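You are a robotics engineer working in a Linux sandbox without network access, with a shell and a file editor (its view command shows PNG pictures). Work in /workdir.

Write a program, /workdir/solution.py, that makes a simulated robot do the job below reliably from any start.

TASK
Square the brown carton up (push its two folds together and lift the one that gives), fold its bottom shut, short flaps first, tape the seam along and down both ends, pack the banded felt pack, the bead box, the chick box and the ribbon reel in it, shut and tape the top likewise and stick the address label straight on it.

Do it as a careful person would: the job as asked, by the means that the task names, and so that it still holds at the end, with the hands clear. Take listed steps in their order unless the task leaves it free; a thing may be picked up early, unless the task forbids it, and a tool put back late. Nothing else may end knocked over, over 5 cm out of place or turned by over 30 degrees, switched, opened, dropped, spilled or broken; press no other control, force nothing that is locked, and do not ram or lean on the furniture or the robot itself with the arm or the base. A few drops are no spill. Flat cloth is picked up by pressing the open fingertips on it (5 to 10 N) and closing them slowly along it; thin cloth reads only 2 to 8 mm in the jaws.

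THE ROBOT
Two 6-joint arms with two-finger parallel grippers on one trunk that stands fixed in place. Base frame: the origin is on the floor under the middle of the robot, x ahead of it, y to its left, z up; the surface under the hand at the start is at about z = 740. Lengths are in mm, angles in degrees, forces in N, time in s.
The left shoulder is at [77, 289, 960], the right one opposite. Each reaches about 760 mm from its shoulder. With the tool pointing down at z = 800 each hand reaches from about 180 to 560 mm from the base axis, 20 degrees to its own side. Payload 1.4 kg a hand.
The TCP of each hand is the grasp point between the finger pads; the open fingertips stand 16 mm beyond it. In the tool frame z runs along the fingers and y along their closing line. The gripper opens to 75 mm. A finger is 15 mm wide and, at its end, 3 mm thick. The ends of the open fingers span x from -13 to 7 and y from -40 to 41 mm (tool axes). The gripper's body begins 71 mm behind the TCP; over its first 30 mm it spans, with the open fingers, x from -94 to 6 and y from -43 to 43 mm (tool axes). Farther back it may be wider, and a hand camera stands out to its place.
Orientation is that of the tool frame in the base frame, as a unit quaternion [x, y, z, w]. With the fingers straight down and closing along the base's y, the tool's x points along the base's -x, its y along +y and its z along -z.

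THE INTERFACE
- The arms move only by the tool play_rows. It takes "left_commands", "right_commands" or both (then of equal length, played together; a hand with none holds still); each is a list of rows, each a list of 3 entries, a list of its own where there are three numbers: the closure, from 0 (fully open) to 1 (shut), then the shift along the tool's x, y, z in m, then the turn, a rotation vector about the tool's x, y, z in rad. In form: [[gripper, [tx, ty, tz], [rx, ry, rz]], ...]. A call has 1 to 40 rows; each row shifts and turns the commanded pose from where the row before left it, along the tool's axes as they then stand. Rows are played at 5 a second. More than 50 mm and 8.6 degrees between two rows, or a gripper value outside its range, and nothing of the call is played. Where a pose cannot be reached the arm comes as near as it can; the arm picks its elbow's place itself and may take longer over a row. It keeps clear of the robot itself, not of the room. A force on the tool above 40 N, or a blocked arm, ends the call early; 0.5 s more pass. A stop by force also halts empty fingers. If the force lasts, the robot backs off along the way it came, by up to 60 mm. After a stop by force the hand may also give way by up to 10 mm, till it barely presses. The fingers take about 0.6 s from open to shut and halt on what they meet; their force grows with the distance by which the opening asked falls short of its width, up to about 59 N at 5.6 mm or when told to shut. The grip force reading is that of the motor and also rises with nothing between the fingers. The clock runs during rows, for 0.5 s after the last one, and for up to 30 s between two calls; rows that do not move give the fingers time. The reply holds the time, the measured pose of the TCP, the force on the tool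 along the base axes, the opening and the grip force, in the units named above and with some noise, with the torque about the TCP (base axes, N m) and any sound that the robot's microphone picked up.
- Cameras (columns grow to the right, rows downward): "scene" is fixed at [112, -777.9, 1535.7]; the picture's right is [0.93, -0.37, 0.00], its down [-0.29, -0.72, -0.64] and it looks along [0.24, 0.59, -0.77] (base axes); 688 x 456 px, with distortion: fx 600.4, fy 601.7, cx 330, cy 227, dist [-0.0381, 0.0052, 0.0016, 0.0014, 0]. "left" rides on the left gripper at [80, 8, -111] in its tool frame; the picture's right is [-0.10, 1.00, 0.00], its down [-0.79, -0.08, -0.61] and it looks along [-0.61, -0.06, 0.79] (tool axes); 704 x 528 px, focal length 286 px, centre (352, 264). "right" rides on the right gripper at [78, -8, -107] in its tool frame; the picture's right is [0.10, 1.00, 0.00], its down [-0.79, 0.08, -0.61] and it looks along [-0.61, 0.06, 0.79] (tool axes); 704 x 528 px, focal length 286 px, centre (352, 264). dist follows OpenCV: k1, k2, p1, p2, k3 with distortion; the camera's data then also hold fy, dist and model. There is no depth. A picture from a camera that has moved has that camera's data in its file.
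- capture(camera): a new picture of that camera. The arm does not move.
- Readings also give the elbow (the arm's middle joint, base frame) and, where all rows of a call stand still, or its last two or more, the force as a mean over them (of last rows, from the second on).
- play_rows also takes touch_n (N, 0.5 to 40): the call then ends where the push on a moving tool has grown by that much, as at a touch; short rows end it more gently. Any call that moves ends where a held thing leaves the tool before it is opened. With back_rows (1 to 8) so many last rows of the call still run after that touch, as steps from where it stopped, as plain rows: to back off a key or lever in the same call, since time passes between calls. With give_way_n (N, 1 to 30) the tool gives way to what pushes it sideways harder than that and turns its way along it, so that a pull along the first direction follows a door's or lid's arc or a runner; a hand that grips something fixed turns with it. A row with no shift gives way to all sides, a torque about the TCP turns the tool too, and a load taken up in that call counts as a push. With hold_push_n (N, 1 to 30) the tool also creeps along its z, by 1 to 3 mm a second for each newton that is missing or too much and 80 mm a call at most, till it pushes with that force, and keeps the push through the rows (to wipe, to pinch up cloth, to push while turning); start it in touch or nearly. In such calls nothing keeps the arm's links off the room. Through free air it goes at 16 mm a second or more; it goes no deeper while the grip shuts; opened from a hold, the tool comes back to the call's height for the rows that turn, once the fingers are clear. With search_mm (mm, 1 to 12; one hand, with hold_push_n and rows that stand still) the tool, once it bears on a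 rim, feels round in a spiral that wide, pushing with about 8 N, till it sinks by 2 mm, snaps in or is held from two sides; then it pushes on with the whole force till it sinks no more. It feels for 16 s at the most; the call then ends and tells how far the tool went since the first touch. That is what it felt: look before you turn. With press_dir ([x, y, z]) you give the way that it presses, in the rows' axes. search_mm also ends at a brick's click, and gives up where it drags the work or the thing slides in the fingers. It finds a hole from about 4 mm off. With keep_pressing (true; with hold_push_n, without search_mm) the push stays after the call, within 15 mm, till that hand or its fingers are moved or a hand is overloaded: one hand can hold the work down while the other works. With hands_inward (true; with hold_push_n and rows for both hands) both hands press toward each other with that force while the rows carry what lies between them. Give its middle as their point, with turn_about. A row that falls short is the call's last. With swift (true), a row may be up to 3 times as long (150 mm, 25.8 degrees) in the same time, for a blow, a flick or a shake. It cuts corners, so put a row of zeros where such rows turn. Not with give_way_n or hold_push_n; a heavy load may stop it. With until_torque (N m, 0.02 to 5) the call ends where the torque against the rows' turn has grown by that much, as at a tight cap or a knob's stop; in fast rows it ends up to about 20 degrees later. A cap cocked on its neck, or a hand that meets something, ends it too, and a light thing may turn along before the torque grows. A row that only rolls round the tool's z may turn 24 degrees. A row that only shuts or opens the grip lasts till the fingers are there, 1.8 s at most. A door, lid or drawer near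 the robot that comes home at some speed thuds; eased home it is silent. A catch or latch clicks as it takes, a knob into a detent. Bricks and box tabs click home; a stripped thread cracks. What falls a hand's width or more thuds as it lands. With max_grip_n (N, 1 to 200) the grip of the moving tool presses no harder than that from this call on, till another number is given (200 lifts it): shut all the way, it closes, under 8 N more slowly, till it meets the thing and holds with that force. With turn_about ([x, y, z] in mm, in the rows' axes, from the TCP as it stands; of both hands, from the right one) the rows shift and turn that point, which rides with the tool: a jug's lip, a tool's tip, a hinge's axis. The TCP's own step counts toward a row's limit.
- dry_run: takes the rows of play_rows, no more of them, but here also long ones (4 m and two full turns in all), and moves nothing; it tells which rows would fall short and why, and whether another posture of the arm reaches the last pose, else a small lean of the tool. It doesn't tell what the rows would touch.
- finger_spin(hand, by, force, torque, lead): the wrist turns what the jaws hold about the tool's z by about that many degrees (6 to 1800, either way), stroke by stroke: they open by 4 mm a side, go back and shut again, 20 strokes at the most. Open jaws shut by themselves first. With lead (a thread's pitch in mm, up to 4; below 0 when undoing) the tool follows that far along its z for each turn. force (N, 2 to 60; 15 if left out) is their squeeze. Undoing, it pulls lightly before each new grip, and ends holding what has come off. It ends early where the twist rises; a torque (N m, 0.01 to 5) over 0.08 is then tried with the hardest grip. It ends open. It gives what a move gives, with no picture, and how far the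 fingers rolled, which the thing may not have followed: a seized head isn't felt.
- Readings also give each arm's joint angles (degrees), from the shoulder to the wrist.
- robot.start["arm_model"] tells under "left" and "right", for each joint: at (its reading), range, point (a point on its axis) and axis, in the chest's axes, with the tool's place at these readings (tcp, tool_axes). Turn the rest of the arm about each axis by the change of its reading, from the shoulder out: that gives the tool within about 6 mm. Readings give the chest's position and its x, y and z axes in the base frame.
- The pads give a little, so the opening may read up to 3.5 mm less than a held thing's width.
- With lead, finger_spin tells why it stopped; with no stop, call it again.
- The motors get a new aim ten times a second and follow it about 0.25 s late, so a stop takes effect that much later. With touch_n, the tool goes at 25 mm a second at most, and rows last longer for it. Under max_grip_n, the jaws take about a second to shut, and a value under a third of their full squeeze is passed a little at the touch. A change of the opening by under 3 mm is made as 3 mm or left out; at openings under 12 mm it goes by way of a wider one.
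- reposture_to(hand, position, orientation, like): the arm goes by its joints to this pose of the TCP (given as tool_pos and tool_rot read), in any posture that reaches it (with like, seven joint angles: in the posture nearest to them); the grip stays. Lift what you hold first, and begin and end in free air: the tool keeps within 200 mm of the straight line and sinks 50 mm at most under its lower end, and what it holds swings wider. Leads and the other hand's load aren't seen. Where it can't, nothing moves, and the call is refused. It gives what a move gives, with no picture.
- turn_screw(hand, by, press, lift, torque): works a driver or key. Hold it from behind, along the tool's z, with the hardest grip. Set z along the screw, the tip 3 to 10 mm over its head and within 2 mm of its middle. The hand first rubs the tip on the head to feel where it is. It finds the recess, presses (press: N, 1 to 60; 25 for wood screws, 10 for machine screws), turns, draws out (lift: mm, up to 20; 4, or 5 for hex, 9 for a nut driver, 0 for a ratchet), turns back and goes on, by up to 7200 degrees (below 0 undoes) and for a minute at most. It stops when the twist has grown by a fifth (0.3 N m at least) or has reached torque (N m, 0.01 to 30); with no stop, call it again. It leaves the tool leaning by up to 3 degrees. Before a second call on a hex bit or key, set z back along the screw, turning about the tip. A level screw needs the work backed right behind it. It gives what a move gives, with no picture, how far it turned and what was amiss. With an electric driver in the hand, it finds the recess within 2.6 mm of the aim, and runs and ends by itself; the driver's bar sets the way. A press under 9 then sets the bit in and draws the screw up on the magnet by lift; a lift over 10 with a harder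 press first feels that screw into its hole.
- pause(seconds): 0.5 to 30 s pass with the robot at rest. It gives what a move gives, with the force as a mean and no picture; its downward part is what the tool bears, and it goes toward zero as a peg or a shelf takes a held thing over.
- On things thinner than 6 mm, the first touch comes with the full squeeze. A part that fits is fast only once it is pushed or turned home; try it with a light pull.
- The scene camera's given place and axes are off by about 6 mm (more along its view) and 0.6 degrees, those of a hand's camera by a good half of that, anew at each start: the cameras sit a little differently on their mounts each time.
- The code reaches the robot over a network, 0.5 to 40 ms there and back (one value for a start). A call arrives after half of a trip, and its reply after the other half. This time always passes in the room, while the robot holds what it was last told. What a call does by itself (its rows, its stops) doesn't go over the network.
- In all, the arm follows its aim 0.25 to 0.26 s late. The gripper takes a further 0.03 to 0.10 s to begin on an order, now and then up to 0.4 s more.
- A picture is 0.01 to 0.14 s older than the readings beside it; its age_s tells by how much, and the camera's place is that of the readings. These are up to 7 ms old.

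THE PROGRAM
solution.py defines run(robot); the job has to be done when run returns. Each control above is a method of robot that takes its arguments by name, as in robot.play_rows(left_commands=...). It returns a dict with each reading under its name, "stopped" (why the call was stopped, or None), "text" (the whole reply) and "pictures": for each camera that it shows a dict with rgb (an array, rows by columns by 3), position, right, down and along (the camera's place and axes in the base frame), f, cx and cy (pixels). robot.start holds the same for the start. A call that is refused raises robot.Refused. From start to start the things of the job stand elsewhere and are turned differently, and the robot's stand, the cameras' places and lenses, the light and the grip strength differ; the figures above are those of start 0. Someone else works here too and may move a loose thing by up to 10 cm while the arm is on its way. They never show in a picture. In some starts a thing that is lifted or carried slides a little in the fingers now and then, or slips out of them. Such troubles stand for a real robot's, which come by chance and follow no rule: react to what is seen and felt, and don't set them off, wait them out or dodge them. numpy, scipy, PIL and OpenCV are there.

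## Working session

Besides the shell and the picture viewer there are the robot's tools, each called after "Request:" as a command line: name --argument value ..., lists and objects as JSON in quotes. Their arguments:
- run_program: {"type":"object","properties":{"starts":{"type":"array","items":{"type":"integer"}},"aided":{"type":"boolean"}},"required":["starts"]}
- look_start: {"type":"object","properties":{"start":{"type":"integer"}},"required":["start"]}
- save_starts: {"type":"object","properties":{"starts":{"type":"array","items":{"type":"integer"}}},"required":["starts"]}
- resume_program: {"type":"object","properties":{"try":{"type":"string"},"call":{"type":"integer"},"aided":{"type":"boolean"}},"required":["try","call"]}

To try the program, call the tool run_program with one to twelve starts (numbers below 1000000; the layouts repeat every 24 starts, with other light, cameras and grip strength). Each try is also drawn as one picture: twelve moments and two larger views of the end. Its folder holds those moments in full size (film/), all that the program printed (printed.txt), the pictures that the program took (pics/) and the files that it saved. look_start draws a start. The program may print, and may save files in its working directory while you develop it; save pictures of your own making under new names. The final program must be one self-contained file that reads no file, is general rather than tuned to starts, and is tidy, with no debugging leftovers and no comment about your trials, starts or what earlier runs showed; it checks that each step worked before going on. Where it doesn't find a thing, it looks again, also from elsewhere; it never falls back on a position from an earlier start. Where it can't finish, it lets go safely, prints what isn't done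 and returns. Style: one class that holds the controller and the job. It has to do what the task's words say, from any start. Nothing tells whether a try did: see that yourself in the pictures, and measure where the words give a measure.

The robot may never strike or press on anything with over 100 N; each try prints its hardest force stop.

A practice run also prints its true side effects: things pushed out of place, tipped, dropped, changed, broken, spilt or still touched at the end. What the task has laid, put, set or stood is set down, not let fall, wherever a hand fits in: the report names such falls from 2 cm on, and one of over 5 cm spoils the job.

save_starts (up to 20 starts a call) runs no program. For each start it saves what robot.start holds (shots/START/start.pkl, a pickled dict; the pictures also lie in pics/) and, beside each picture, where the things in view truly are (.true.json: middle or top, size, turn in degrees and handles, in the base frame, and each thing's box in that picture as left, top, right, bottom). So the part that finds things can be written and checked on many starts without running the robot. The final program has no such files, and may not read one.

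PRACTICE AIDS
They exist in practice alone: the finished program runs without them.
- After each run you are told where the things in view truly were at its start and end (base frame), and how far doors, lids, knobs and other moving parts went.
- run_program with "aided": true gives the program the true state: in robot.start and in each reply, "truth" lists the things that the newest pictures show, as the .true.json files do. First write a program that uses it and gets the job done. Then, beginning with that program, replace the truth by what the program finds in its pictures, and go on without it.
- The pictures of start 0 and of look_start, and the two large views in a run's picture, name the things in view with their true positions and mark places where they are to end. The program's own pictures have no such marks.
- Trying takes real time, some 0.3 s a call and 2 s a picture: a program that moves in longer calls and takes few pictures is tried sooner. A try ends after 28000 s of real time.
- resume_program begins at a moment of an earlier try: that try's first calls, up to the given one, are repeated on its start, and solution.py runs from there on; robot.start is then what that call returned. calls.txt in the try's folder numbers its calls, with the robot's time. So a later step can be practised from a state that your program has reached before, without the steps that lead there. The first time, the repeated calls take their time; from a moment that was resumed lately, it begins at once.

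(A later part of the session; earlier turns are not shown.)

```bash
cd /workdir; cat $(./last.sh)/log.txt
```

```text
 68 330.9 BOX [403 -77 864] az114  bbf:-5 fbf:1 lbf:97 rbf:86 rw:87
   left cost 22.5 margin 12 z [0.11 -0.62 -0.78] [0.11 -0.62 -0.78] x [-0.78 -0.54 0.32] [-0.80 0.41 -0.44] steps [15 15 0 0 15 15 15 0 0 0]
   right cost 6.7 margin 24 z [0.39 0.20 -0.90] [0.39 0.20 -0.90] x [0.65 -0.75 0.11] [0.65 -0.75 0.11] steps [0 0 0 0 0 0 0 0 0 0]
plan 0.6 s
-6 [-0 -0 -4][-0.5 1.3 0.6] [-1 -0 1][0.3 0.2 -0.7] 71 343.1 BOX [403 -77 864] az114  bbf:-5 fbf:1 lbf:97 rbf:86 rw:87
5 [-1 1 1][-1.5 -0.5 -0.0] [0 -1 0][1.8 0.8 -0.7] 72 344.8 BOX [401 -77 864] az115  bbf:1 fbf:5 lbf:97 rbf:86 rw:87
13 [0 -1 -2][-3.4 -0.7 -0.2] [-1 -1 -1][3.7 1.7 -1.3] 73 345.9 BOX [402 -77 864] az115  bbf:9 fbf:11 lbf:97 rbf:87 rw:88
21 [3 2 -3][-4.6 -1.0 -0.7] [-4 -2 -1][5.4 2.2 -2.9] 74 346.8 BOX [403 -77 864] az115  bbf:13 fbf:16 lbf:97 rbf:87 rw:88
30 [9 4 -4][-5.3 -1.4 -0.8] [-4 -2 -2][5.4 2.4 -3.7] 75 348.3 BOX [402 -77 864] az115  bbf:16 fbf:27 lbf:97 rbf:87 rw:88
40 [7 2 -1][-5.4 -1.5 -1.2] [-3 -2 -3][5.5 2.3 -4.2] 76 349.8 BOX [401 -77 864] az115  bbf:27 fbf:39 ftf:1 lbf:97 rbf:87 rw:88
50 [-10 -5 3][-3.7 -0.6 -2.2] [-3 -2 -1][6.0 2.1 -5.5] 77 351.4 BOX [403 -77 864] az115  bbf:49 fbf:47 lbf:97 rbf:88 rw:88
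62 [-8 -5 2][-2.2 0.8 -2.9] [3 1 2][4.7 1.8 -5.9] 78 352.7 BOX [407 -75 864] az115  bbf:60 fbf:59 ftf:-1 lbf:97 rbf:89 rw:88
75 [-8 -4 1][-0.4 1.5 -4.0] [6 3 4][2.8 1.2 -6.5] 79 353.8 BOX [407 -74 864] az115  bbf:71 fbf:70 ftf:-2 lbf:97 rbf:89 rw:88
88 [-6 -1 -0][1.7 1.5 -4.9] [8 5 7][0.8 0.5 -7.6] 80 355.1 BOX [406 -74 864] az115  bbf:82 fbf:79 ftf:-1 lbf:97 rbf:89 rw:88
 82 370.6 BOX [406 -75 864] az115  bbf:83 fbf:80 rbf:89 rw:88
 84 375.0 BOX [405 -77 864] az115  bbf:48 btf:2 fbf:47 lbf:97 rbf:89 rw:88
```

```bash
cd /workdir; R=runs/004_start0; python3 tile.py g 2 1.0 $R/g0.png $R/g2.png $R/g4.png $R/g6.png; ls runs/03[5-8]*/*.png; cat runs/038*/solution.py
```

```text
runs/035_start1/film.png
runs/035_start1/g0.png
runs/036_start1/film.png
runs/036_start1/g0.png
runs/036_start1/g1.png
runs/036_start1/g2.png
runs/036_start1/g3.png
runs/037_start1/film.png
runs/037_start1/g0.png
runs/037_start1/g1.png
runs/037_start1/g2.png
runs/037_start1/g3.png
runs/038_start1/film.png
runs/038_start1/g0.png
runs/038_start1/g1.png
runs/038_start1/g2.png
import sys; sys.path.insert(0,'/workdir')
from x import *
@guarded
def run(robot):
    g=Dev(robot,CAL1,at=(36,22)); g.mem['sag']=np.zeros(6)
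    D=heading(100); 
    g.play({'right':[gun_q(g,A(470,-235,830),gunG(D,-8))]})
    for k,(tau,N,x) in enumerate([(-60,10,480),(-30,20,470),(-80,10,480)]):
        G=gunG(D,tau); P0=A(x,-330,764)
        gun_to(g,P0+40*Z,G,mm=20,deg=6); gun_rep(g,'above %d'%tau)
        g.play({'right':[gun_aim(g,P0,G,0*Z),gun_aim(g,P0,G,-N*Z)]},mm=6); gun_rep(g,'press')
        for d in(30,120):
            g.play({'right':[gun_aim(g,P0+d*D,G,-N*Z)]},mm=8); gun_rep(g,'draw %d'%d); print(g.T['brown carton']['centre'],g.reading['right_force'])
        g.play({'right':[gun_aim(g,P0+d*D+25*Z,G,0*Z)]},mm=8); gun_rep(g,'lift'); g.snap('scene','g%d'%k)
    print(set(g.T))
```

View /workdir/v/g.png

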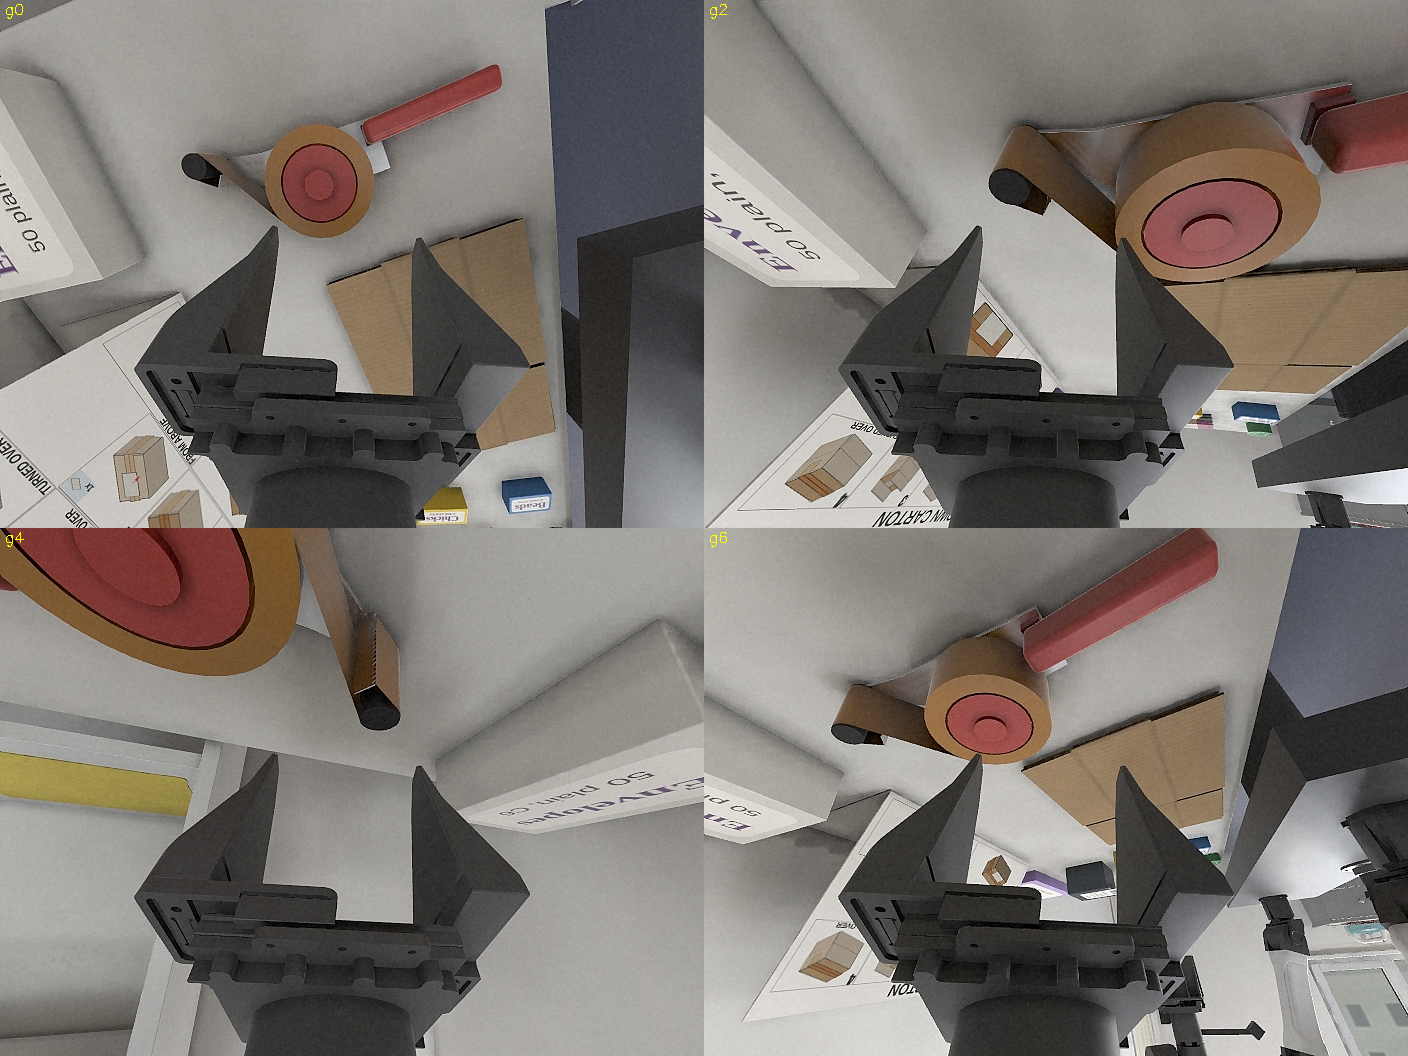

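```bash
cd /workdir; cat > x4.py <<'E'
from x3 import *
def gun_balls():
    b=[(0,0,w,12) for w in(-14,0,14)]+[(-102+39*cos(a),58+39*sin(a),w,14) for a in range(0,360,30) for w in(-12,12)]
    b+=[(u,32,0,16) for u in(-175,-210,-245,-280)]+[(u,v,-26,3) for u,v in((-25,0),(-55,3),(-90,5),(-125,12),(-160,15),(-25,25),(-160,70))]
    return np.array(b,float)
def true_gun(g):
    t=g.T['red tape gun']; G=turn(Z,t['yaw']); return A(*t['centre'])+G@A(141.5,-49.5,0),G
def settle(g,hand,q,mm=12,deg=4,n=2):
    for i in range(n):
        g.play({hand:[q+g.sag[hand]]},mm=mm,deg=deg); g.sag[hand]=g.sag[hand]+.8*(q-g.angles(hand))
def turn_gun(g,o,G,deg,ug=-235,beta=10):
    H=frame(A(sin(beta),0,-cos(beta)),-X); P=A(ug,32,-2); R=G@H; p=o+G@P; c=o+G@A(-102,58,0)
    q=g.solve('right',p+times([70,0],Z),R); print('margins',margin(q))
    g.arrive({'right':dict(q=q,opening=48)}); settle(g,'right',q[1])
    g.say('at gun',f1(g.pose('right')[0]-p),g.jaws('right',0))
    T=turn(Z,np.linspace(0,deg,6)); q=g.solve('right',c+apply(T,p-c)+times([4,6,6,6,6,0],Z),T@R); print('margins',margin(q))
    g.play({'right':q+g.sag['right']},mm=12,deg=4); g.jaws('right',48)
    g.play({'right':[g.solve('right',c+T[-1]@(p-c)+70*Z,T[-1]@R)]},mm=20)
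    o2,G2=c+T[-1]@(o-c),T[-1]@G; t=true_gun(g); print('gun err',f1(t[0]-o2),f2(t[1][:,0]),f2(G2[:,0]),'red tape gun' in g.fresh); return t
def take_gun(g,o,G,beta=15,ug=-178):
    H=frame(A(sin(beta),0,-cos(beta)),X); P=A(ug,32,-7); R=G@H; p=o+G@P
    g.blocks['red tape gun']=(o+G@A(-141.5,49.5,0),G,A(154,62,29))
    q=g.solve('right',p+times([70,0],Z),R); print('gun margins',margin(q))
    g.arrive({'right':dict(q=q,opening=44)}); settle(g,'right',q[1])
    g.say('at gun',f1(g.pose('right')[0]-p),g.jaws('right',0)); g.blocks.pop('red tape gun',None); o,G=true_gun(g)
    p1,R1=g.pose('right'); g.mem['gun']=(R1.T@(o-p1),R1.T@G); g.holding['right']=True
    b=gun_balls(); g.load['right']=np.column_stack([g.mem['gun'][0]+b[:,:3]@g.mem['gun'][1].T,b[:,3]])
    g.play({'right':[g.solve('right',p+Z*h,R) for h in(40,90)]},mm=12); gun_rep(g,'lifted')
def gun_rep(g,tag,box=None):
    o,H=g.mem['gun']; p,R=g.pose('right',None,o); t=g.T['red tape gun']; G=R@H
    d=G.T@(A(*t['centre'])-p)-A(-141.5,49.5,0)
    if box is None: g.say(tag,'roller',f0(p),'u',f2(G[:,0]),'w%.1f'%g.reading['right_grip_width'],'slip',f0(d) if 'red tape gun' in g.fresh else '?')
    else:
        c,B=upright(*g.true_box()); B=B*A(-1,-1,1); Gb=B.T@G
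        g.say(tag,'roller',f0(B.T@(p-c)),'tau%.0f'%arctan(Gb[0,0],-Gb[2,0]),'w',f2(Gb[:,2]),'F',f1(B.T@(g.push('right',o))),'slip',f0(d) if 'red tape gun' in g.fresh else '?','box',f0(c-box[0]),'%.0f'%arctan(B[1,0],B[0,0]),g.flaps())
def gun_q(g,P,G,F=None):
    o,H=g.mem['gun']; q=g.solve('right',P,G@H.T,o)
    if np.min(margin(q))<0: print('  !! gun IK',f0(q))
    return q if F is None else g.loaded('right',q,F,o)
def gunG(D,tau):
    u=times(sin(tau),D)-times(cos(tau),Z); v=-times(cos(tau),D)-times(sin(tau),Z); return np.stack([u,v,np.cross(u,v)],-1)
def look(g,hand,target,dist=260,name=None,dirs=None,blocks=None):
    cam=A(80,0,-111); view=apply(ATTITUDES,unit(A(-.12,0,1)))
    w=g.plan_one(hand,'look',[dict(place=target-dist*view,axes=ATTITUDES,blocks=blocks or g.surroundings(),dislike=0 if dirs is None else 30*(1-view@unit(dirs)))],cam,g.opening[hand])
    g.travel({hand:w['q'][0]},blocks=blocks); return g.snap(hand,name)
def hold_knots(g,box,along,steps,w=60):
    c,B=box; tilt,lean,side,sw=combinations(range(-50,51,10),(0,),(1,-1),(-20,0,20))
    z=-times(cos(tilt),Z)+times(sin(tilt),B[:,0]); R=frame(z,times(side,B[:,0])); R=turn(Z,sw)@R
    return [dict(place=c+B[:,0]*along+Z*(HALF_HEIGHT+CARD/2+h)+times(7.5*np.abs(R[:,2,0]),Z),axes=R,force=-f*Z,blocks=g.surroundings()+[whole_carton(box,(FLAP,0))],dislike=(tilt/40)**2+(sw/20)**2) for h,f in steps]
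E
cat > solution.py <<'E'
import sys; sys.path.insert(0,'/workdir')
from x4 import *
@guarded
def run(robot):
    g=Dev(robot,CAL1,at=(61,84)); g.true_things(); explain(g); mock=robot is None
    box=upright(*g.show()); c,B=box
    g.blocks['carton']=whole_carton(box,(FLAP,56))
    g.play({h:[g.solve(h,g.pose(h)[0]+30*Z+20*crease(box,LONG[h])[1],g.pose(h)[1])] for h in SIDE})
    o,G=true_gun(g); g.blocks.pop('red tape gun')
    o,G=turn_gun(g,o,G,40)
    if mock: T=turn(Z,40); cc=o+G@A(-102,58,0); o,G=cc+T@(o-cc),T@G; g.T['red tape gun']=dict(centre=o+G@A(-141.5,49.5,0),yaw=arctan(G[1,0],G[0,0]))
    take_gun(g,o,G)
    D=-B[:,0]; q=gun_q(g,c-D*(113.5+12+25)-5*Z,gunG(D,-5)); print(f0(q))
    K=hold_knots(g,box,-30,[(70,0),(45,0),(25,6),(10,11),(0,14)])
    W={'left':g.plan('left',K,TIP,60,q,rigid=True,touching=True)}; rep(g,W); g.arrive(W)
    for k in g.track(W,range(1,5),gain=.5,most=20): print(errs(g,W,k),end=''); g.show()
    g.arrive({'right':dict(q=[q],opening=0)}); settle(g,'right',q); gun_rep(g,'ready',box); g.show('ready')
    for s,z,t in[(-125.5,-5,-5),(-125.5,48,-5),(-113,62,-15),(-60,62,-25),(0,62,-30),(110,62,-50),(125.5,48,-50),(125.5,-5,-50),(125.5,-5,-25)]:
        q=gun_q(g,c+D*s+Z*z,gunG(D,t)); print(s,z,t,f0(q),'%.0f'%g.arms_gap('left',g.angles('left'),q))
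E
./fk.sh 30
```

```text
 84 375.0 BOX [405 -77 864] az115  bbf:48 btf:2 fbf:47 lbf:97 rbf:89 rw:88
margins [33.68342917 46.04193867]
 89 383.9 at gun [-0.2 0.0 -0.2] 0.0
margins [45.38136776 41.22411417 36.76059097 31.62690985 25.68666055 17.70345744]
gun err [-6.5 -80.0 0.0] [1.00 0.09 0.00] [0.71 0.71 0.00] False
gun margins [12.31785667 20.98011548]
 96 397.6 at gun [-0.0 0.0 -0.0] 0.0
 97 399.7 lifted roller [619 -480 859] u [0.71 0.71 0.00] w0.0 slip ?
[3 -4 126 -10 69 -12]
 no way left
   knot 0 reach 11 free 11 apart 11 rigid 11 margin 68 gap 25 arms 151 [46 10 101 20 90 1]
   knot 1 reach 12 free 0 apart 0 rigid 0 margin 70 gap -0 arms -99 [46 10 105 14 90 1]
   knot 2 reach 12 free 0 apart 0 rigid 0 margin 68 gap -84 arms -99 [40 14 105 14 71 -16]
   knot 3 reach 12 free 0 apart 0 rigid 0 margin 64 gap -99 arms -99 [40 15 108 11 71 -16]
   knot 4 reach 12 free 0 apart 0 rigid 0 margin 62 gap -99 arms -99 [40 16 109 9 71 -16]
Traceback (most recent call last):
  File "/workdir/dev.py", line 94, in run
    try: f(robot)
         ~^^^^^^^
  File "/workdir/solution.py", line 15, in run
    W={'left':g.plan('left',K,TIP,60,q,rigid=True,touching=True)}; rep(g,W); g.arrive(W)
                                                                   ~~~^^^^^
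  File "/workdir/x3.py", line 4, in rep
    R=g.pose(h,w['q'])[1]; print('  ',h,'cost %.1f'%w['cost'],'margin %.0f'%margin(w['aims']).min(),'z',f2(R[0,:,2]),f2(R[-1,:,2]),'x',f2(R[0,:,0]),f2(R[-1,:,0]),'steps',f0(angle_between(R[1:],R[:-1])))
               ~^^^^^
TypeError: 'NoneType' object is not subscriptable
```

```bash
cd /workdir; sed -i "s/blocks=g.surroundings()+\[whole_carton(box,(FLAP,0))\]/blocks=g.surroundings('carton')+[whole_carton(box,(FLAP,0))]/" x4.py; sed -i 's/\[(70,0),(45,0)/[(80,0),(45,0)/' solution.py; ./fk.sh 18
```

```text
 97 399.7 lifted roller [619 -480 859] u [0.71 0.71 0.00] w0.0 slip ?
[3 -4 126 -10 69 -12]
   left cost 3.7 margin 26 z [0.21 -0.45 -0.87] [0.21 -0.45 -0.87] x [-0.37 0.78 -0.50] [-0.37 0.78 -0.50] steps [0 0 0 0]
[2 -1 0][0.0 0.2 0.2] 99 403.5 BOX [405 -77 864] az115  bbf:48 btf:2 fbf:47 lbf:97 rbf:89 rw:88
[-13 14 -28][0.0 0.1 0.2]100 405.4 BOX [405 -77 864] az115  bbf:48 btf:2 fbf:47 lbf:97 rbf:89 rw:88
[-19 21 -36][0.0 0.1 0.2]101 406.7 BOX [405 -77 864] az115  bbf:48 btf:2 fbf:47 lbf:97 rbf:89 rw:88
[-17 19 -32][0.0 0.2 0.2]102 407.4 BOX [405 -77 864] az115  bbf:48 btf:2 fbf:47 lbf:97 rbf:89 rw:88
105 414.1 ready roller [-151 0 -5] tau-5 w [0.00 1.00 0.00] F [0.0 0.0 0.0] slip ? box [0 0 0] 115 bbf:48 btf:2 fbf:47 lbf:97 rbf:89 rw:88
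106 414.1 BOX [405 -77 864] az115  bbf:48 btf:2 fbf:47 lbf:97 rbf:89 rw:88
-125.5 -5 -5 [8 -6 128 -11 74 -10] 105
-125.5 48 -5 [8 -9 118 2 74 -10] 116
-113 62 -15 [19 -12 118 4 87 -17] 75
-60 62 -25 [38 -10 119 1 108 -22] -5
0 62 -30 [53 -4 115 0 124 -23] -41
110 62 -50 [75 24 93 -2 149 -35] -39
125.5 48 -50 [76 27 92 -3 151 -34] -44
125.5 -5 -50 [76 31 98 -14 151 -34] -29
125.5 -5 -25 [67 12 111 -7 136 -12] -28
```

```bash
cd /workdir; python3 - <<'E'
s=open('solution.py').read()
s=s.replace('box,-30,','box,-75,')
s=s[:s.index('    for s,z,t in')]+'''    def go(s,z,t,fd,fz,mm=6):
        q=gun_q(g,c+D*s+Z*z,gunG(D,t),fd*D+fz*Z); g.play({'right':[q+g.sag['right']]},mm=mm); gun_rep(g,'%d %d'%(s,z),box); print('      gap %.0f'%g.arms_gap('left',g.angles('left'),g.angles('right')),[n for n in g.T if 'tape' in n])
    go(-128,-8,-5,0,0); go(-125.5,-8,-5,3,0); go(-125.5,-8,-5,6,0); g.snap('scene','t0'); go(-125.5,10,-5,6,0); go(-125.5,30,-5,6,0); go(-125.5,48,-5,5,0); g.snap('scene','t1')
    go(-122,58,-8,3,-3); go(-113,62,-12,0,-7); go(-90,62,-15,0,-9); go(-60,62,-15,0,-9); g.snap('scene','t2')
'''
open('solution.py','w').write(s)
E
./fk.sh 24
```

```text
[-13 13 -27][0.0 0.1 0.1]101 406.3 BOX [405 -77 864] az115  bbf:48 btf:2 fbf:47 lbf:97 rbf:89 rw:88
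[-12 12 -24][0.0 0.1 0.1]102 407.0 BOX [405 -77 864] az115  bbf:48 btf:2 fbf:47 lbf:97 rbf:89 rw:88
105 413.7 ready roller [-151 0 -5] tau-5 w [0.00 1.00 0.00] F [0.0 0.0 0.0] slip ? box [0 0 0] 115 bbf:48 btf:2 fbf:47 lbf:97 rbf:89 rw:88
106 413.7 BOX [405 -77 864] az115  bbf:48 btf:2 fbf:47 lbf:97 rbf:89 rw:88
107 415.0 -128 -8 roller [-128 0 -8] tau-5 w [0.00 1.00 0.00] F [0.0 0.0 0.0] slip ? box [0 0 0] 115 bbf:48 btf:2 fbf:47 lbf:97 rbf:89 rw:88
      gap 114 ['red tape gun']
108 416.5 -125 -8 roller [-89 8 -13] tau0 w [-0.06 1.00 0.02] F [0.0 0.0 0.0] slip ? box [0 0 0] 115 bbf:48 btf:2 fbf:47 lbf:97 rbf:89 rw:88
      gap 105 ['red tape gun']
109 417.8 -125 -8 roller [-53 19 -15] tau5 w [-0.12 0.99 0.05] F [-0.0 0.0 0.0] slip ? box [0 0 0] 115 bbf:48 btf:2 fbf:47 lbf:97 rbf:89 rw:88
      gap 92 ['red tape gun']
111 419.1 -125 10 roller [-53 18 3] tau5 w [-0.12 0.99 0.05] F [-0.0 0.0 0.0] slip ? box [0 0 0] 115 bbf:48 btf:2 fbf:47 lbf:97 rbf:89 rw:88
      gap 86 ['red tape gun']
112 420.4 -125 30 roller [-53 18 23] tau5 w [-0.12 0.99 0.04] F [-0.0 0.0 0.0] slip ? box [0 0 0] 115 bbf:48 btf:2 fbf:47 lbf:97 rbf:89 rw:88
      gap 83 ['red tape gun']
113 421.7 -125 48 roller [-65 14 42] tau3 w [-0.10 0.99 0.04] F [-0.0 0.0 0.0] slip ? box [0 0 0] 115 bbf:48 btf:2 fbf:47 lbf:97 rbf:89 rw:88
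      gap 88 ['red tape gun']
115 422.8 -122 58 roller [-81 30 28] tau-2 w [-0.06 0.99 0.11] F [0.0 0.0 0.0] slip ? box [0 0 0] 115 bbf:48 btf:2 fbf:47 lbf:97 rbf:89 rw:88
      gap 93 ['red tape gun']
116 424.5 -113 62 roller [-101 61 3] tau-10 w [-0.00 0.97 0.22] F [0.0 0.0 0.0] slip ? box [0 0 0] 115 bbf:48 btf:2 fbf:47 lbf:97 rbf:89 rw:88
      gap 79 ['red tape gun']
117 426.2 -90 62 roller [-81 80 -11] tau-14 w [-0.00 0.96 0.29] F [0.0 0.0 0.0] slip ? box [0 0 0] 115 bbf:48 btf:2 fbf:47 lbf:97 rbf:89 rw:88
      gap 40 ['red tape gun']
118 427.7 -60 62 roller [-58 78 -9] tau-15 w [-0.00 0.96 0.28] F [0.0 0.0 0.0] slip ? box [0 0 0] 115 bbf:48 btf:2 fbf:47 lbf:97 rbf:89 rw:88
      gap 13 ['red tape gun']
```

Request:
resume_program --try "061_start1" --call 84 --aided true

```text
start 1: the program ran to its end; ended at 433 s after 35 calls; force stops 0; side effects: post carton back bottom is still touched; post carton front bottom is still touched; post gun is still touched; picture: runs/062_start1/film.png
truly, at the start (base frame, mm): brown carton middle [433.0, -105.0, 742.0], turned -90.0 degrees; banded felt pack middle [288.0, 242.0, 753.0], turned 80.0 degrees; brown carton inside top [391.0, -105.0, 818.0], turned -90.0 degrees; bead box middle [372.0, 131.0, 754.0], turned 160.0 degrees; chick box middle [629.0, 25.0, 757.0], turned 136.0 degrees; ribbon reel middle [415.0, 279.0, 752.0], turned 103.0 degrees; address label middle [588.0, 155.0, 815.0], turned -90.0 degrees; brown carton left bottom flap middle [351.0, -70.0, 748.0], turned to 0.0 degrees (shut 90.0, open 0.0); brown carton front bottom flap middle [347.0, -105.0, 742.0], turned to 0.0 degrees (shut 90.0, open 0.0); brown carton left wall middle [433.0, -70.0, 748.0],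 turned to 2.0 degrees (shut 90.0, open 0.0); brown carton back bottom flap middle [347.0, -255.0, 751.0], turned to 0.0 degrees (shut 90.0, open 0.0); brown carton back wall middle [433.0, -255.0, 751.0], turned to 178.0 degrees (shut 90.0, open 0.0); brown carton right bottom flap middle [351.0, -290.0, 744.0], turned to -0.0 degrees (shut 90.0, open 0.0); brown carton left top flap middle [515.0, -70.0, 748.0], turned to 0.0 degrees (shut 90.0, open 0.0); brown carton front top flap middle [519.0, -105.0, 742.0], turned to 0.0 degrees (shut 90.0, open 0.0); brown carton right wall middle [433.0, -290.0, 744.0], turned to 2.0 degrees (shut 90.0, open 0.0)
truly, at the end (base frame, mm): brown carton middle [329.0, -96.0, 873.0], turned -65.0 degrees; banded felt pack middle [288.0, 242.0, 753.0], turned 80.0 degrees; brown carton inside top [397.0, -60.0, 914.0], turned -65.0 degrees; chick box middle [629.0, 25.0, 757.0], turned 136.0 degrees; address label middle [588.0, 155.0, 815.0], turned -90.0 degrees; red tape gun middle [421.0, -186.0, 1028.0], turned -97.0 degrees; brown carton front bottom flap middle [362.0, -76.0, 920.0], turned to 90.3 degrees (shut 90.0, open 0.0); brown carton back bottom flap middle [434.0, -48.0, 921.0], turned to 90.3 degrees (shut 90.0, open 0.0); brown carton right bottom flap middle [431.0, -128.0, 923.0], turned to 90.0 degrees (shut 90.0, open 0.0); brown carton back wall middle [470.0, -36.0, 873.0], turned to 92.3 degrees (shut 90.0, open 0.0); brown carton right wall middle [447.0, -166.0, 883.0], turned to 87.7 degrees (shut 90.0, open 0.0); brown carton front top flap middle [332.0, -103.0, 787.0], turned to 0.9 degrees (shut 90.0, open 0.0); brown carton right top flap middle [450.0, -173.0, 801.0], turned to -0.0 degrees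 (shut 90.0, open 0.0); label feeder middle [614.0, 155.0, 777.0], turned -90.0 degrees
truly, parts that move: brown carton left bottom flap turns from 90 (shut) to 0 (open) degrees: 0 at the start, 0 to 96.7 on the way, 96.6 at the end; brown carton front bottom flap turns from 90 (shut) to 0 (open) degrees: 0 at the start, 0 to 90.3 on the way, 90.3 at the end; brown carton left wall turns from 90 (shut) to 0 (open) degrees: 2 at the start, 2 to 2 on the way, 2 at the end; brown carton back bottom flap turns from 90 (shut) to 0 (open) degrees: 0 at the start, -4.6 to 90.3 on the way, 90.3 at the end; brown carton back wall turns from 90 (shut) to 0 (open) degrees: 178 at the start, 91.8 to 178 on the way, 92.3 at the end; brown carton right bottom flap turns from 90 (shut) to 0 (open) degrees: -0 at the start, -0 to 90 on the way, 90 at the end; brown carton left top flap turns from 90 (shut) to 0 (open) degrees: 0 at the start, 0 to 0 on the way, -0 at the end; brown carton front top flap turns from 90 (shut) to 0 (open) degrees: 0 at the start, -1.8 to 1.2 on the way, 0.9 at the end
```

```bash
cd /workdir; R=$(./last.sh); cat $R/log.txt; python3 tile.py a 2 1.0 $R/ready.png $R/t0.png $R/t1.png $R/t2.png
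```

```text
 84 375.0 BOX [405 -77 864] az115  bbf:48 btf:2 fbf:47 lbf:97 rbf:89 rw:88
margins [33.68342917 46.04193867]
 89 384.9 at gun [-1.1 -0.7 -0.6] 21.8
margins [45.38136776 41.22411417 36.76059097 31.62690985 25.68666055 17.70345744]
gun err [-0.6 -0.3 0.0] [0.72 0.69 0.00] [0.71 0.71 0.00] True
gun margins [14.40751543 24.2653398 ]
 96 399.8 at gun [-1.4 1.6 0.1] 21.8
 97 401.9 lifted roller [609 -480 827] u [0.73 0.68 -0.03] w21.8 slip [1 -1 -2]
[4 -5 127 -11 71 -12]
   left cost 2.2 margin 14 z [0.15 -0.31 -0.94] [0.15 -0.31 -0.94] x [-0.40 0.85 -0.34] [-0.40 0.85 -0.34] steps [0 0 0 0]
[-1 -0 1][0.7 -0.3 -0.4] 99 406.9 BOX [405 -77 864] az115  bbf:48 btf:2 fbf:47 lbf:97 rbf:89 rw:88
[-3 2 -3][0.6 -0.5 -5.7]100 408.6 BOX [405 -77 864] az115  bbf:61 btf:1 fbf:60 lbf:97 rbf:89 rw:88
[-4 3 -3][0.7 -0.5 -10.4]101 409.9 BOX [405 -77 864] az115  bbf:76 btf:1 fbf:75 lbf:97 rbf:89 rw:88
[-4 3 -3][1.0 -0.9 -13.4]102 411.1 BOX [405 -77 864] az115  bbf:86 btf:1 fbf:86 lbf:97 rbf:90 rw:88
105 418.9 ready roller [-148 6 -11] tau-5 w [-0.00 1.00 0.02] F [-0.0 0.0 0.2] slip [0 -4 3] box [-0 -0 -0] 115 bbf:88 btf:1 fbf:87 lbf:97 rbf:90 rw:88
106 418.9 BOX [405 -77 864] az115  fbf:87 rbf:90 rw:88
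107 420.2 -128 -8 roller [-130 -2 -4] tau-5 w [0.00 1.00 -0.01] F [0.0 -1.0 -1.2] slip [0 -4 2] box [-1 0 0] 115 fbf:88 rbf:90 rw:88
      gap 108 ['red tape gun']
108 421.7 -125 -8 roller [-127 -3 -5] tau-5 w [0.01 1.00 -0.01] F [3.1 -0.2 -0.4] slip [0 -2 2] box [-1 -0 0] 116 fbf:88 rbf:90 rw:88
      gap 104 ['red tape gun']
109 423.1 -125 -8 roller [-125 -1 -8] tau-4 w [0.01 1.00 -0.01] F [5.5 -0.0 -0.4] slip [-0 -1 2] box [-1 5 4] 116 fbf:90 rbf:90 rw:87
      gap 104 ['red tape gun']
111 424.4 -125 10 roller [-125 3 2] tau-4 w [0.00 1.00 0.00] F [5.3 0.0 -0.0] slip [-1 -2 2] box [-4 9 7] 116 fbf:90 ftf:1 rbf:90 rw:88
      gap 107 ['red tape gun']
  !! 112  {'heard': 'rip'}
112 425.7 -125 30 roller [-124 6 16] tau-3 w [-0.00 1.00 0.01] F [5.1 0.8 1.1] slip [-1 -1 2] box [-4 10 8] 116 fbf:90 ftf:1 rbf:90 rw:88
      gap 111 ['red tape gun']
113 427.0 -125 48 roller [-123 5 35] tau-3 w [-0.01 1.00 0.01] F [3.9 0.8 0.9] slip [-0 -2 2] box [-5 12 9] 116 fbf:90 ftf:1 rbf:90 rw:88
      gap 114 ['red tape gun']
115 428.1 -122 58 roller [-124 20 27] tau-6 w [0.00 1.00 0.07] F [2.5 0.4 -0.2] slip [-0 -2 1] box [-5 12 9] 116 bbf:90 fbf:90 ftf:1 rbf:90 rw:88
      gap 102 ['red tape gun']
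116 429.9 -113 62 roller [-124 50 9] tau-12 w [0.03 0.98 0.18] F [1.2 -0.1 -1.8] slip [-1 -3 2] box [-3 7 6] 116 bbf:90 fbf:90 ftf:1 rbf:90 rw:87
      gap 76 ['red tape gun']
  !! 117  {'heard': 'snap'}
117 431.8 -90 62 roller [-124 61 4] tau-17 w [0.07 0.97 0.21] F [2.5 0.1 -2.8] slip [-1 -2 2] box [-4 8 6] 116 bbf:90 fbf:90 ftf:1 rbf:90 rw:88
      gap 52 ['red tape gun']
118 433.3 -60 62 roller [-124 61 8] tau-21 w [0.11 0.97 0.20] F [4.4 0.3 -3.3] slip [-1 -2 2] box [-6 11 9] 115 bbf:90 fbf:90 ftf:1 rbf:90 rw:88
      gap 35 ['red tape gun']
```

View /workdir/v/a.png

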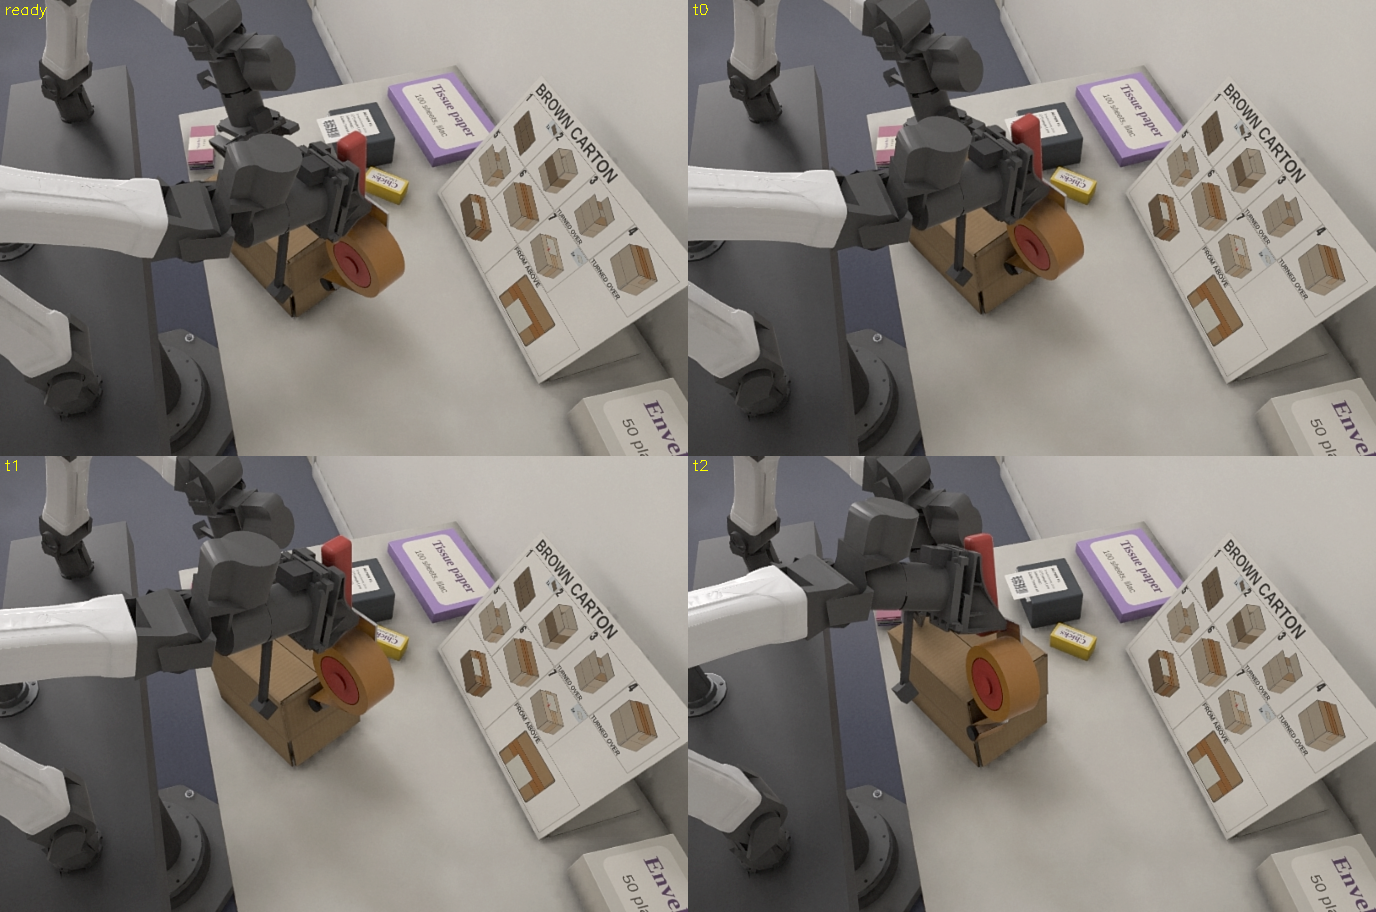

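```bash
cd /workdir; cat > solution.py <<'E'
import sys; sys.path.insert(0,'/workdir')
from x4 import *
@guarded
def run(robot):
    g=Dev(robot,CAL1,at=(62,97)); g.true_things(); explain(g); mock=robot is None; g.blocks.pop('red tape gun')
    box=upright(*g.show()); c,B=box; D=-B[:,0]
    g.travel({'left':A(-20,-10,100,60,90,0)})
    rows=[];rhs=[]; o,H=g.mem['gun']
    for i,(s,z,t) in enumerate([(-170,0,-5),(-170,60,-5),(-170,140,-5),(-100,140,-30),(0,140,-45),(60,140,-60),(0,140,-45),(-100,140,-20),(-170,140,-5)]):
        q=gun_q(g,c+D*s+Z*z,gunG(D,t))
        if i==0: g.arrive({'right':dict(q=[q],opening=0)})
        else: g.play({'right':[q+g.sag['right']]},mm=12)
        g.call('pause',seconds=.5); qm=g.angles('right'); d=g.aim['right']-qm; print(f2(d),end=''); gun_rep(g,'',box)
        J=[g.jacobian('right',qm,o+H@p)@Z for p in(0*X,X*100,Y*100,Z*100)]
        rows.append(np.degrees(np.stack([J[0]]+[j-J[0] for j in J[1:]],1)/STIFFNESS[:,None])); rhs.append(d)
    M,r=np.vstack(rows),np.concatenate(rhs); x=np.linalg.lstsq(M,r,rcond=None)[0]; print('W',x[0],'com',100*x[1:]/x[0]); print(np.round((r-M@x).reshape(-1,6),2)); print(f1(o),f2(H))
E
./fk.sh 3
```

```text
 [ 0.  0. -0.  0.  0.  0.]
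 [ 0.  0. -0.  0.  0.  0.]]
[173.0 30.0 40.2] [0.97 0.01 0.26 0.01 -1.00 -0.00 0.26 0.01 -0.97]
```

Request:
resume_program --try "062_start1" --call 97 --aided true

```text
start 1: the program ran to its end; ended at 440 s after 19 calls; force stops 0; side effects: post gun is still touched; picture: runs/063_start1/film.png
truly, at the start (base frame, mm): brown carton middle [433.0, -105.0, 742.0], turned -90.0 degrees; banded felt pack middle [288.0, 242.0, 753.0], turned 80.0 degrees; brown carton inside top [391.0, -105.0, 818.0], turned -90.0 degrees; bead box middle [372.0, 131.0, 754.0], turned 160.0 degrees; chick box middle [629.0, 25.0, 757.0], turned 136.0 degrees; ribbon reel middle [415.0, 279.0, 752.0], turned 103.0 degrees; address label middle [588.0, 155.0, 815.0], turned -90.0 degrees; brown carton left bottom flap middle [351.0, -70.0, 748.0], turned to 0.0 degrees (shut 90.0, open 0.0); brown carton front bottom flap middle [347.0, -105.0, 742.0], turned to 0.0 degrees (shut 90.0, open 0.0); brown carton left wall middle [433.0, -70.0, 748.0], turned to 2.0 degrees (shut 90.0, open 0.0); brown carton back bottom flap middle [347.0, -255.0, 751.0], turned to 0.0 degrees (shut 90.0, open 0.0); brown carton back wall middle [433.0, -255.0, 751.0], turned to 178.0 degrees (shut 90.0, open 0.0); brown carton right bottom flap middle [351.0, -290.0, 744.0], turned to -0.0 degrees (shut 90.0, open 0.0); brown carton left top flap middle [515.0, -70.0, 748.0], turned to 0.0 degrees (shut 90.0, open 0.0); brown carton front top flap middle [519.0, -105.0, 742.0], turned to 0.0 degrees (shut 90.0, open 0.0); brown carton right wall middle [433.0, -290.0, 744.0], turned to 2.0 degrees (shut 90.0, open 0.0)
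truly, at the end (base frame, mm): brown carton middle [335.0, -107.0, 864.0], turned -65.0 degrees; brown carton inside top [404.0, -74.0, 906.0], turned -65.0 degrees; chick box middle [629.0, 25.0, 757.0], turned 136.0 degrees; address label middle [588.0, 155.0, 815.0], turned -90.0 degrees; red tape gun middle [486.0, -262.0, 1139.0], turned -96.0 degrees; brown carton right bottom flap middle [438.0, -143.0, 909.0], turned to 88.6 degrees (shut 90.0, open 0.0); brown carton back bottom flap middle [450.0, -59.0, 938.0], turned to 48.3 degrees (shut 90.0, open 0.0); brown carton front bottom flap middle [360.0, -95.0, 938.0], turned to 46.9 degrees (shut 90.0, open 0.0); brown carton right wall middle [453.0, -178.0, 864.0], turned to 87.6 degrees (shut 90.0, open 0.0); brown carton back wall middle [476.0, -47.0, 864.0], turned to 92.4 degrees (shut 90.0, open 0.0); brown carton left bottom flap middle [373.0, -11.0, 904.0], turned to 96.6 degrees (shut 90.0, open 0.0); brown carton right top flap middle [453.0, -178.0, 782.0], turned to -0.0 degrees (shut 90.0, open 0.0); brown carton left wall middle [358.0, 24.0, 864.0], turned to 87.6 degrees (shut 90.0, open 0.0); brown carton back top flap middle [475.0, -48.0, 778.0], turned to 1.7 degrees (shut 90.0, open 0.0); brown carton front top flap middle [335.0, -107.0, 778.0], turned to 0.1 degrees (shut 90.0, open 0.0)
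truly, parts that move: brown carton left bottom flap turns from 90 (shut) to 0 (open) degrees: 0 at the start, 0 to 96.6 on the way, 96.6 at the end; brown carton front bottom flap turns from 90 (shut) to 0 (open) degrees: 0 at the start, 0 to 46.9 on the way, 46.9 at the end; brown carton left wall turns from 90 (shut) to 0 (open) degrees: 2 at the start, 2 to 87.6 on the way, 87.6 at the end; brown carton back bottom flap turns from 90 (shut) to 0 (open) degrees: 0 at the start, 0 to 48.3 on the way, 48.3 at the end; brown carton back wall turns from 90 (shut) to 0 (open) degrees: 178 at the start, 92.4 to 178 on the way, 92.4 at the end; brown carton right bottom flap turns from 90 (shut) to 0 (open) degrees: -0 at the start, -0 to 88.6 on the way, 88.6 at the end; brown carton left top flap turns from 90 (shut) to 0 (open) degrees: 0 at the start, 0 to 0 on the way, -0 at the end; brown carton front top flap turns from 90 (shut) to 0 (open) degrees: 0 at the start, 0 to 0.1 on the way, 0.1 at the end
```

```bash
cd /workdir; R=$(./last.sh); cut -c1-140 $R/log.txt
```

```text
 97 401.9 BOX [405 -77 864] az115  bbf:48 btf:2 fbf:47 lbf:97 rbf:89 rw:88
[0.27 -1.65 -0.61 -4.37 -0.14 -1.39]100 411.3  roller [-159 24 -29] tau-1 w [0.03 0.99 0.11] F [-0.2 -0.0 1.3] slip [0 -3 2] box [-0 -0 -0] 
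[0.33 -1.33 -1.91 -3.80 -0.12 -1.34]102 414.2  roller [-166 11 45] tau-4 w [0.01 1.00 0.04] F [-0.1 1.1 2.6] slip [-0 -3 1] box [-0 -0 -0] 1
[0.71 -0.73 -1.60 -4.30 0.70 -1.07]104 417.2  roller [-167 11 130] tau-4 w [0.00 1.00 0.03] F [-0.2 -0.6 0.5] slip [-0 -5 1] box [-0 -0 0] 1
[0.86 -0.72 -1.08 -4.95 2.06 -2.21]106 421.3  roller [-96 9 129] tau-29 w [-0.02 1.00 0.04] F [-1.0 -0.7 1.0] slip [-1 -5 1] box [-0 -0 0] 1
[0.22 -0.45 -1.12 -2.53 1.34 -2.17]108 425.5  roller [7 -2 137] tau-43 w [-0.02 1.00 -0.01] F [-0.8 -0.0 0.4] slip [-2 -7 1] box [0 0 0] 115
[0.18 -0.44 -0.89 -1.58 1.47 -2.24]110 428.8  roller [69 -6 137] tau-57 w [-0.02 1.00 -0.02] F [-1.1 0.3 0.1] slip [-2 -7 1] box [0 -0 -0] 1
[-0.14 -0.86 -0.77 -2.02 0.65 -2.04]112 432.1  roller [9 -3 138] tau-43 w [-0.01 1.00 -0.01] F [-1.2 -0.5 -0.4] slip [-4 -8 1] box [0 0 0] 1
[0.03 -1.16 -1.07 -3.73 0.34 -1.18]114 436.6  roller [-98 5 132] tau-20 w [-0.00 1.00 0.03] F [-0.0 0.1 0.9] slip [-1 -6 1] box [-0 -0 0] 11
[0.68 -0.91 -1.18 -4.74 0.51 -0.83]116 440.2  roller [-168 11 130] tau-4 w [0.00 1.00 0.04] F [-0.1 -1.0 0.3] slip [-1 -6 0] box [-0 -0 0] 1
W 3.3497821984144425 com [-116.0205875    84.7095289   -15.91311959]
[[ 0.27 -0.56  0.5  -0.09 -0.13 -0.33]
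 [ 0.33 -0.23 -0.74  0.75 -0.11 -0.17]
 [ 0.71  0.37 -0.44  0.29  0.72  0.11]
 [ 0.86  0.25  0.01 -1.01  1.3  -0.37]
 [ 0.22  0.45 -0.23 -0.29  0.31 -0.07]
 [ 0.18  0.52 -0.13 -0.31  0.49 -0.03]
 [-0.14  0.04  0.12  0.2  -0.35  0.06]
 [ 0.03 -0.16  0.06  0.57 -0.22  0.46]
 [ 0.68  0.19 -0.02 -0.16  0.53  0.35]]
[173.0 30.0 40.2] [0.97 0.01 0.26 0.01 -1.00 -0.00 0.26 0.01 -0.97]
```

```bash
cd /workdir; cat >> x4.py <<'E'
class Roller:
    def __init__(s,g,box):
        s.g=g; s.box=box; c,B=box; s.D=-B[:,0]; s.B=B*A(-1,-1,1); s.F=0*Z; s.off=0*Z; s.o,H=g.mem['gun']; s.com=s.o+H@A(-120,60,-10)
    def q(s,p,t): return gun_q(s.g,s.box[0]+s.B@p,gunG(s.D,t))
    def aim(s,p,t,F):
        g=s.g; q=s.q(p,t); return g.loaded('right',q,s.B@F,s.o)+g.loaded('right',q,3.3*Z,s.com)-q
    def where(s): return s.B.T@(s.g.pose('right',None,s.o)[0]-s.box[0])
    def go(s,x,z,t,n=None,N=0,gain=.8,mm=6,add=0*Z,learn=True):
        "n: into the surface"
        g=s.g; p=A(x,0,z)+s.off; F=s.F+add
        if n is not None: F=F+n*(N-F@n)
        g.play({'right':[s.aim(p,t,F)]},mm=mm); e=p-s.where()
        J=g.jacobian('right',g.angles('right'),s.o)@s.B; C=1000*J.T@(J/STIFFNESS[:,None]); true=F+np.linalg.solve(C,e)
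        s.F=F+gain*(true-F)
        if n is not None and learn: s.off=s.off-n*(e@n)
        gun_rep(g,'%4d %3d'%(x,z),s.box); print('         true',f1(true),'off',f0(s.off),'gap %.0f'%g.arms_gap('left',g.angles('left'),g.angles('right')))
E
cat > solution.py <<'E'
import sys; sys.path.insert(0,'/workdir')
from x4 import *
@guarded
def run(robot):
    g=Dev(robot,CAL1,at=(62,97)); g.true_things(); explain(g); mock=robot is None; g.blocks.pop('red tape gun')
    box=upright(*g.show()); c,B=box; r=Roller(g,box); g.sag['right']*=0
    K=hold_knots(g,box,0,[(80,0),(45,0),(25,6),(10,11),(0,16)])
    W={'left':g.plan('left',K,TIP,60,r.q(A(-98,0,62),-5),rigid=True,touching=True)}; rep(g,W); g.arrive(W)
    for k in g.track(W,range(1,5),gain=.5,most=20): pass
    g.blocks['carton']=whole_carton(box,(FLAP,2))
    g.travel({'right':r.aim(A(-150,0,-8),-3,0*Z)}); r.go(-145,-8,-3); r.go(-135,-8,-3); r.go(-125.5,-8,-3,X,3)
    r.go(-125.5,10,-3,X,3,add=Z); r.go(-125.5,30,-3,X,3); r.go(-125.5,46,-3,X,2.5); g.snap('scene','t0')
    r.go(-125.5,58,-3,X,1.5,learn=False); r.go(-118,63,-3,X,1.5,learn=False)
    r.go(-110,62,-3,-Z,3); r.go(-100,62,-3,-Z,8); g.snap('scene','t1')
E
./fk.sh 24 | cut -c1-150
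```

```text
 97 401.9 BOX [405 -77 864] az115  bbf:48 btf:2 fbf:47 lbf:97 rbf:89 rw:88
   left cost 6.1 margin 39 z [0.27 -0.58 -0.77] [0.27 -0.58 -0.77] x [-0.33 0.69 -0.64] [-0.33 0.69 -0.64] steps [0 0 0 0]
104 416.0 -145  -8 roller [-158 -27 25] tau-6 w [-0.01 0.99 -0.10] F [-0.0 -0.0 -0.0] slip [211 234 171] box [0 0 0] 115 bbf:48 btf:2 fbf:47 lbf:97 rb
         true [0.4 1.8 -1.6] off [0 0 0] gap 137
105 417.5 -135  -8 roller [-138 -5 -0] tau-4 w [-0.01 1.00 -0.02] F [-0.0 -0.0 -0.0] slip [191 258 144] box [0 0 0] 115 bbf:48 btf:2 fbf:47 lbf:97 rbf
         true [0.4 0.2 -3.2] off [0 0 0] gap 125
106 419.2 -125  -8 roller [-94 6 -11] tau1 w [-0.06 1.00 0.02] F [-0.0 0.0 0.0] slip [159 297 152] box [0 0 0] 115 bbf:48 btf:2 fbf:47 lbf:97 rbf:89 r
         true [0.3 1.3 -2.2] off [31 0 0] gap 91
107 421.1 -125  10 roller [-65 -2 17] tau1 w [-0.06 1.00 -0.02] F [-0.0 0.0 0.0] slip [185 325 162] box [0 0 0] 115 bbf:48 btf:2 fbf:47 lbf:97 rbf:89 
         true [0.4 1.1 -2.4] off [61 0 0] gap 59
108 422.8 -125  30 roller [-35 3 32] tau1 w [-0.06 1.00 0.00] F [-0.0 0.0 0.0] slip [201 356 158] box [0 0 0] 115 bbf:48 btf:2 fbf:47 lbf:97 rbf:89 rw
         true [0.4 0.9 -2.5] off [90 0 0] gap 30
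109 424.5 -125  46 roller [-11 2 48] tau-0 w [-0.05 1.00 -0.00] F [0.0 -0.0 -0.0] slip [223 380 157] box [0 0 0] 115 bbf:48 btf:2 fbf:47 lbf:97 rbf:89
         true [0.4 0.6 -2.9] off [115 0 0] gap 6
111 425.8 -125  58 roller [2 1 60] tau-2 w [-0.03 1.00 -0.00] F [0.0 -0.0 -0.0] slip [246 393 150] box [0 0 0] 115 bbf:48 btf:2 fbf:47 lbf:97 rbf:89 r
         true [0.4 0.2 -3.2] off [115 0 0] gap 2
112 426.7 -118  63 roller [9 0 64] tau-2 w [-0.03 1.00 -0.00] F [0.0 -0.0 -0.0] slip [251 401 151] box [0 0 0] 115 bbf:48 btf:2 fbf:47 lbf:97 rbf:89 r
         true [0.4 0.1 -3.2] off [115 0 0] gap -4
113 427.4 -110  62 roller [7 -2 64] tau-3 w [-0.01 1.00 -0.01] F [-0.0 -0.0 -0.0] slip [260 399 145] box [0 0 0] 115 bbf:48 btf:2 fbf:47 lbf:97 rbf:89
         true [0.4 0.0 -3.3] off [115 0 2] gap -3
114 429.5 -100  62 roller [7 40 24] tau-5 w [-0.01 0.99 0.15] F [-0.0 -0.0 0.0] slip [251 397 93] box [0 0 0] 115 bbf:48 btf:2 fbf:47 lbf:97 rbf:89 rw
         true [0.4 1.4 -0.5] off [115 0 -38] gap -11
```

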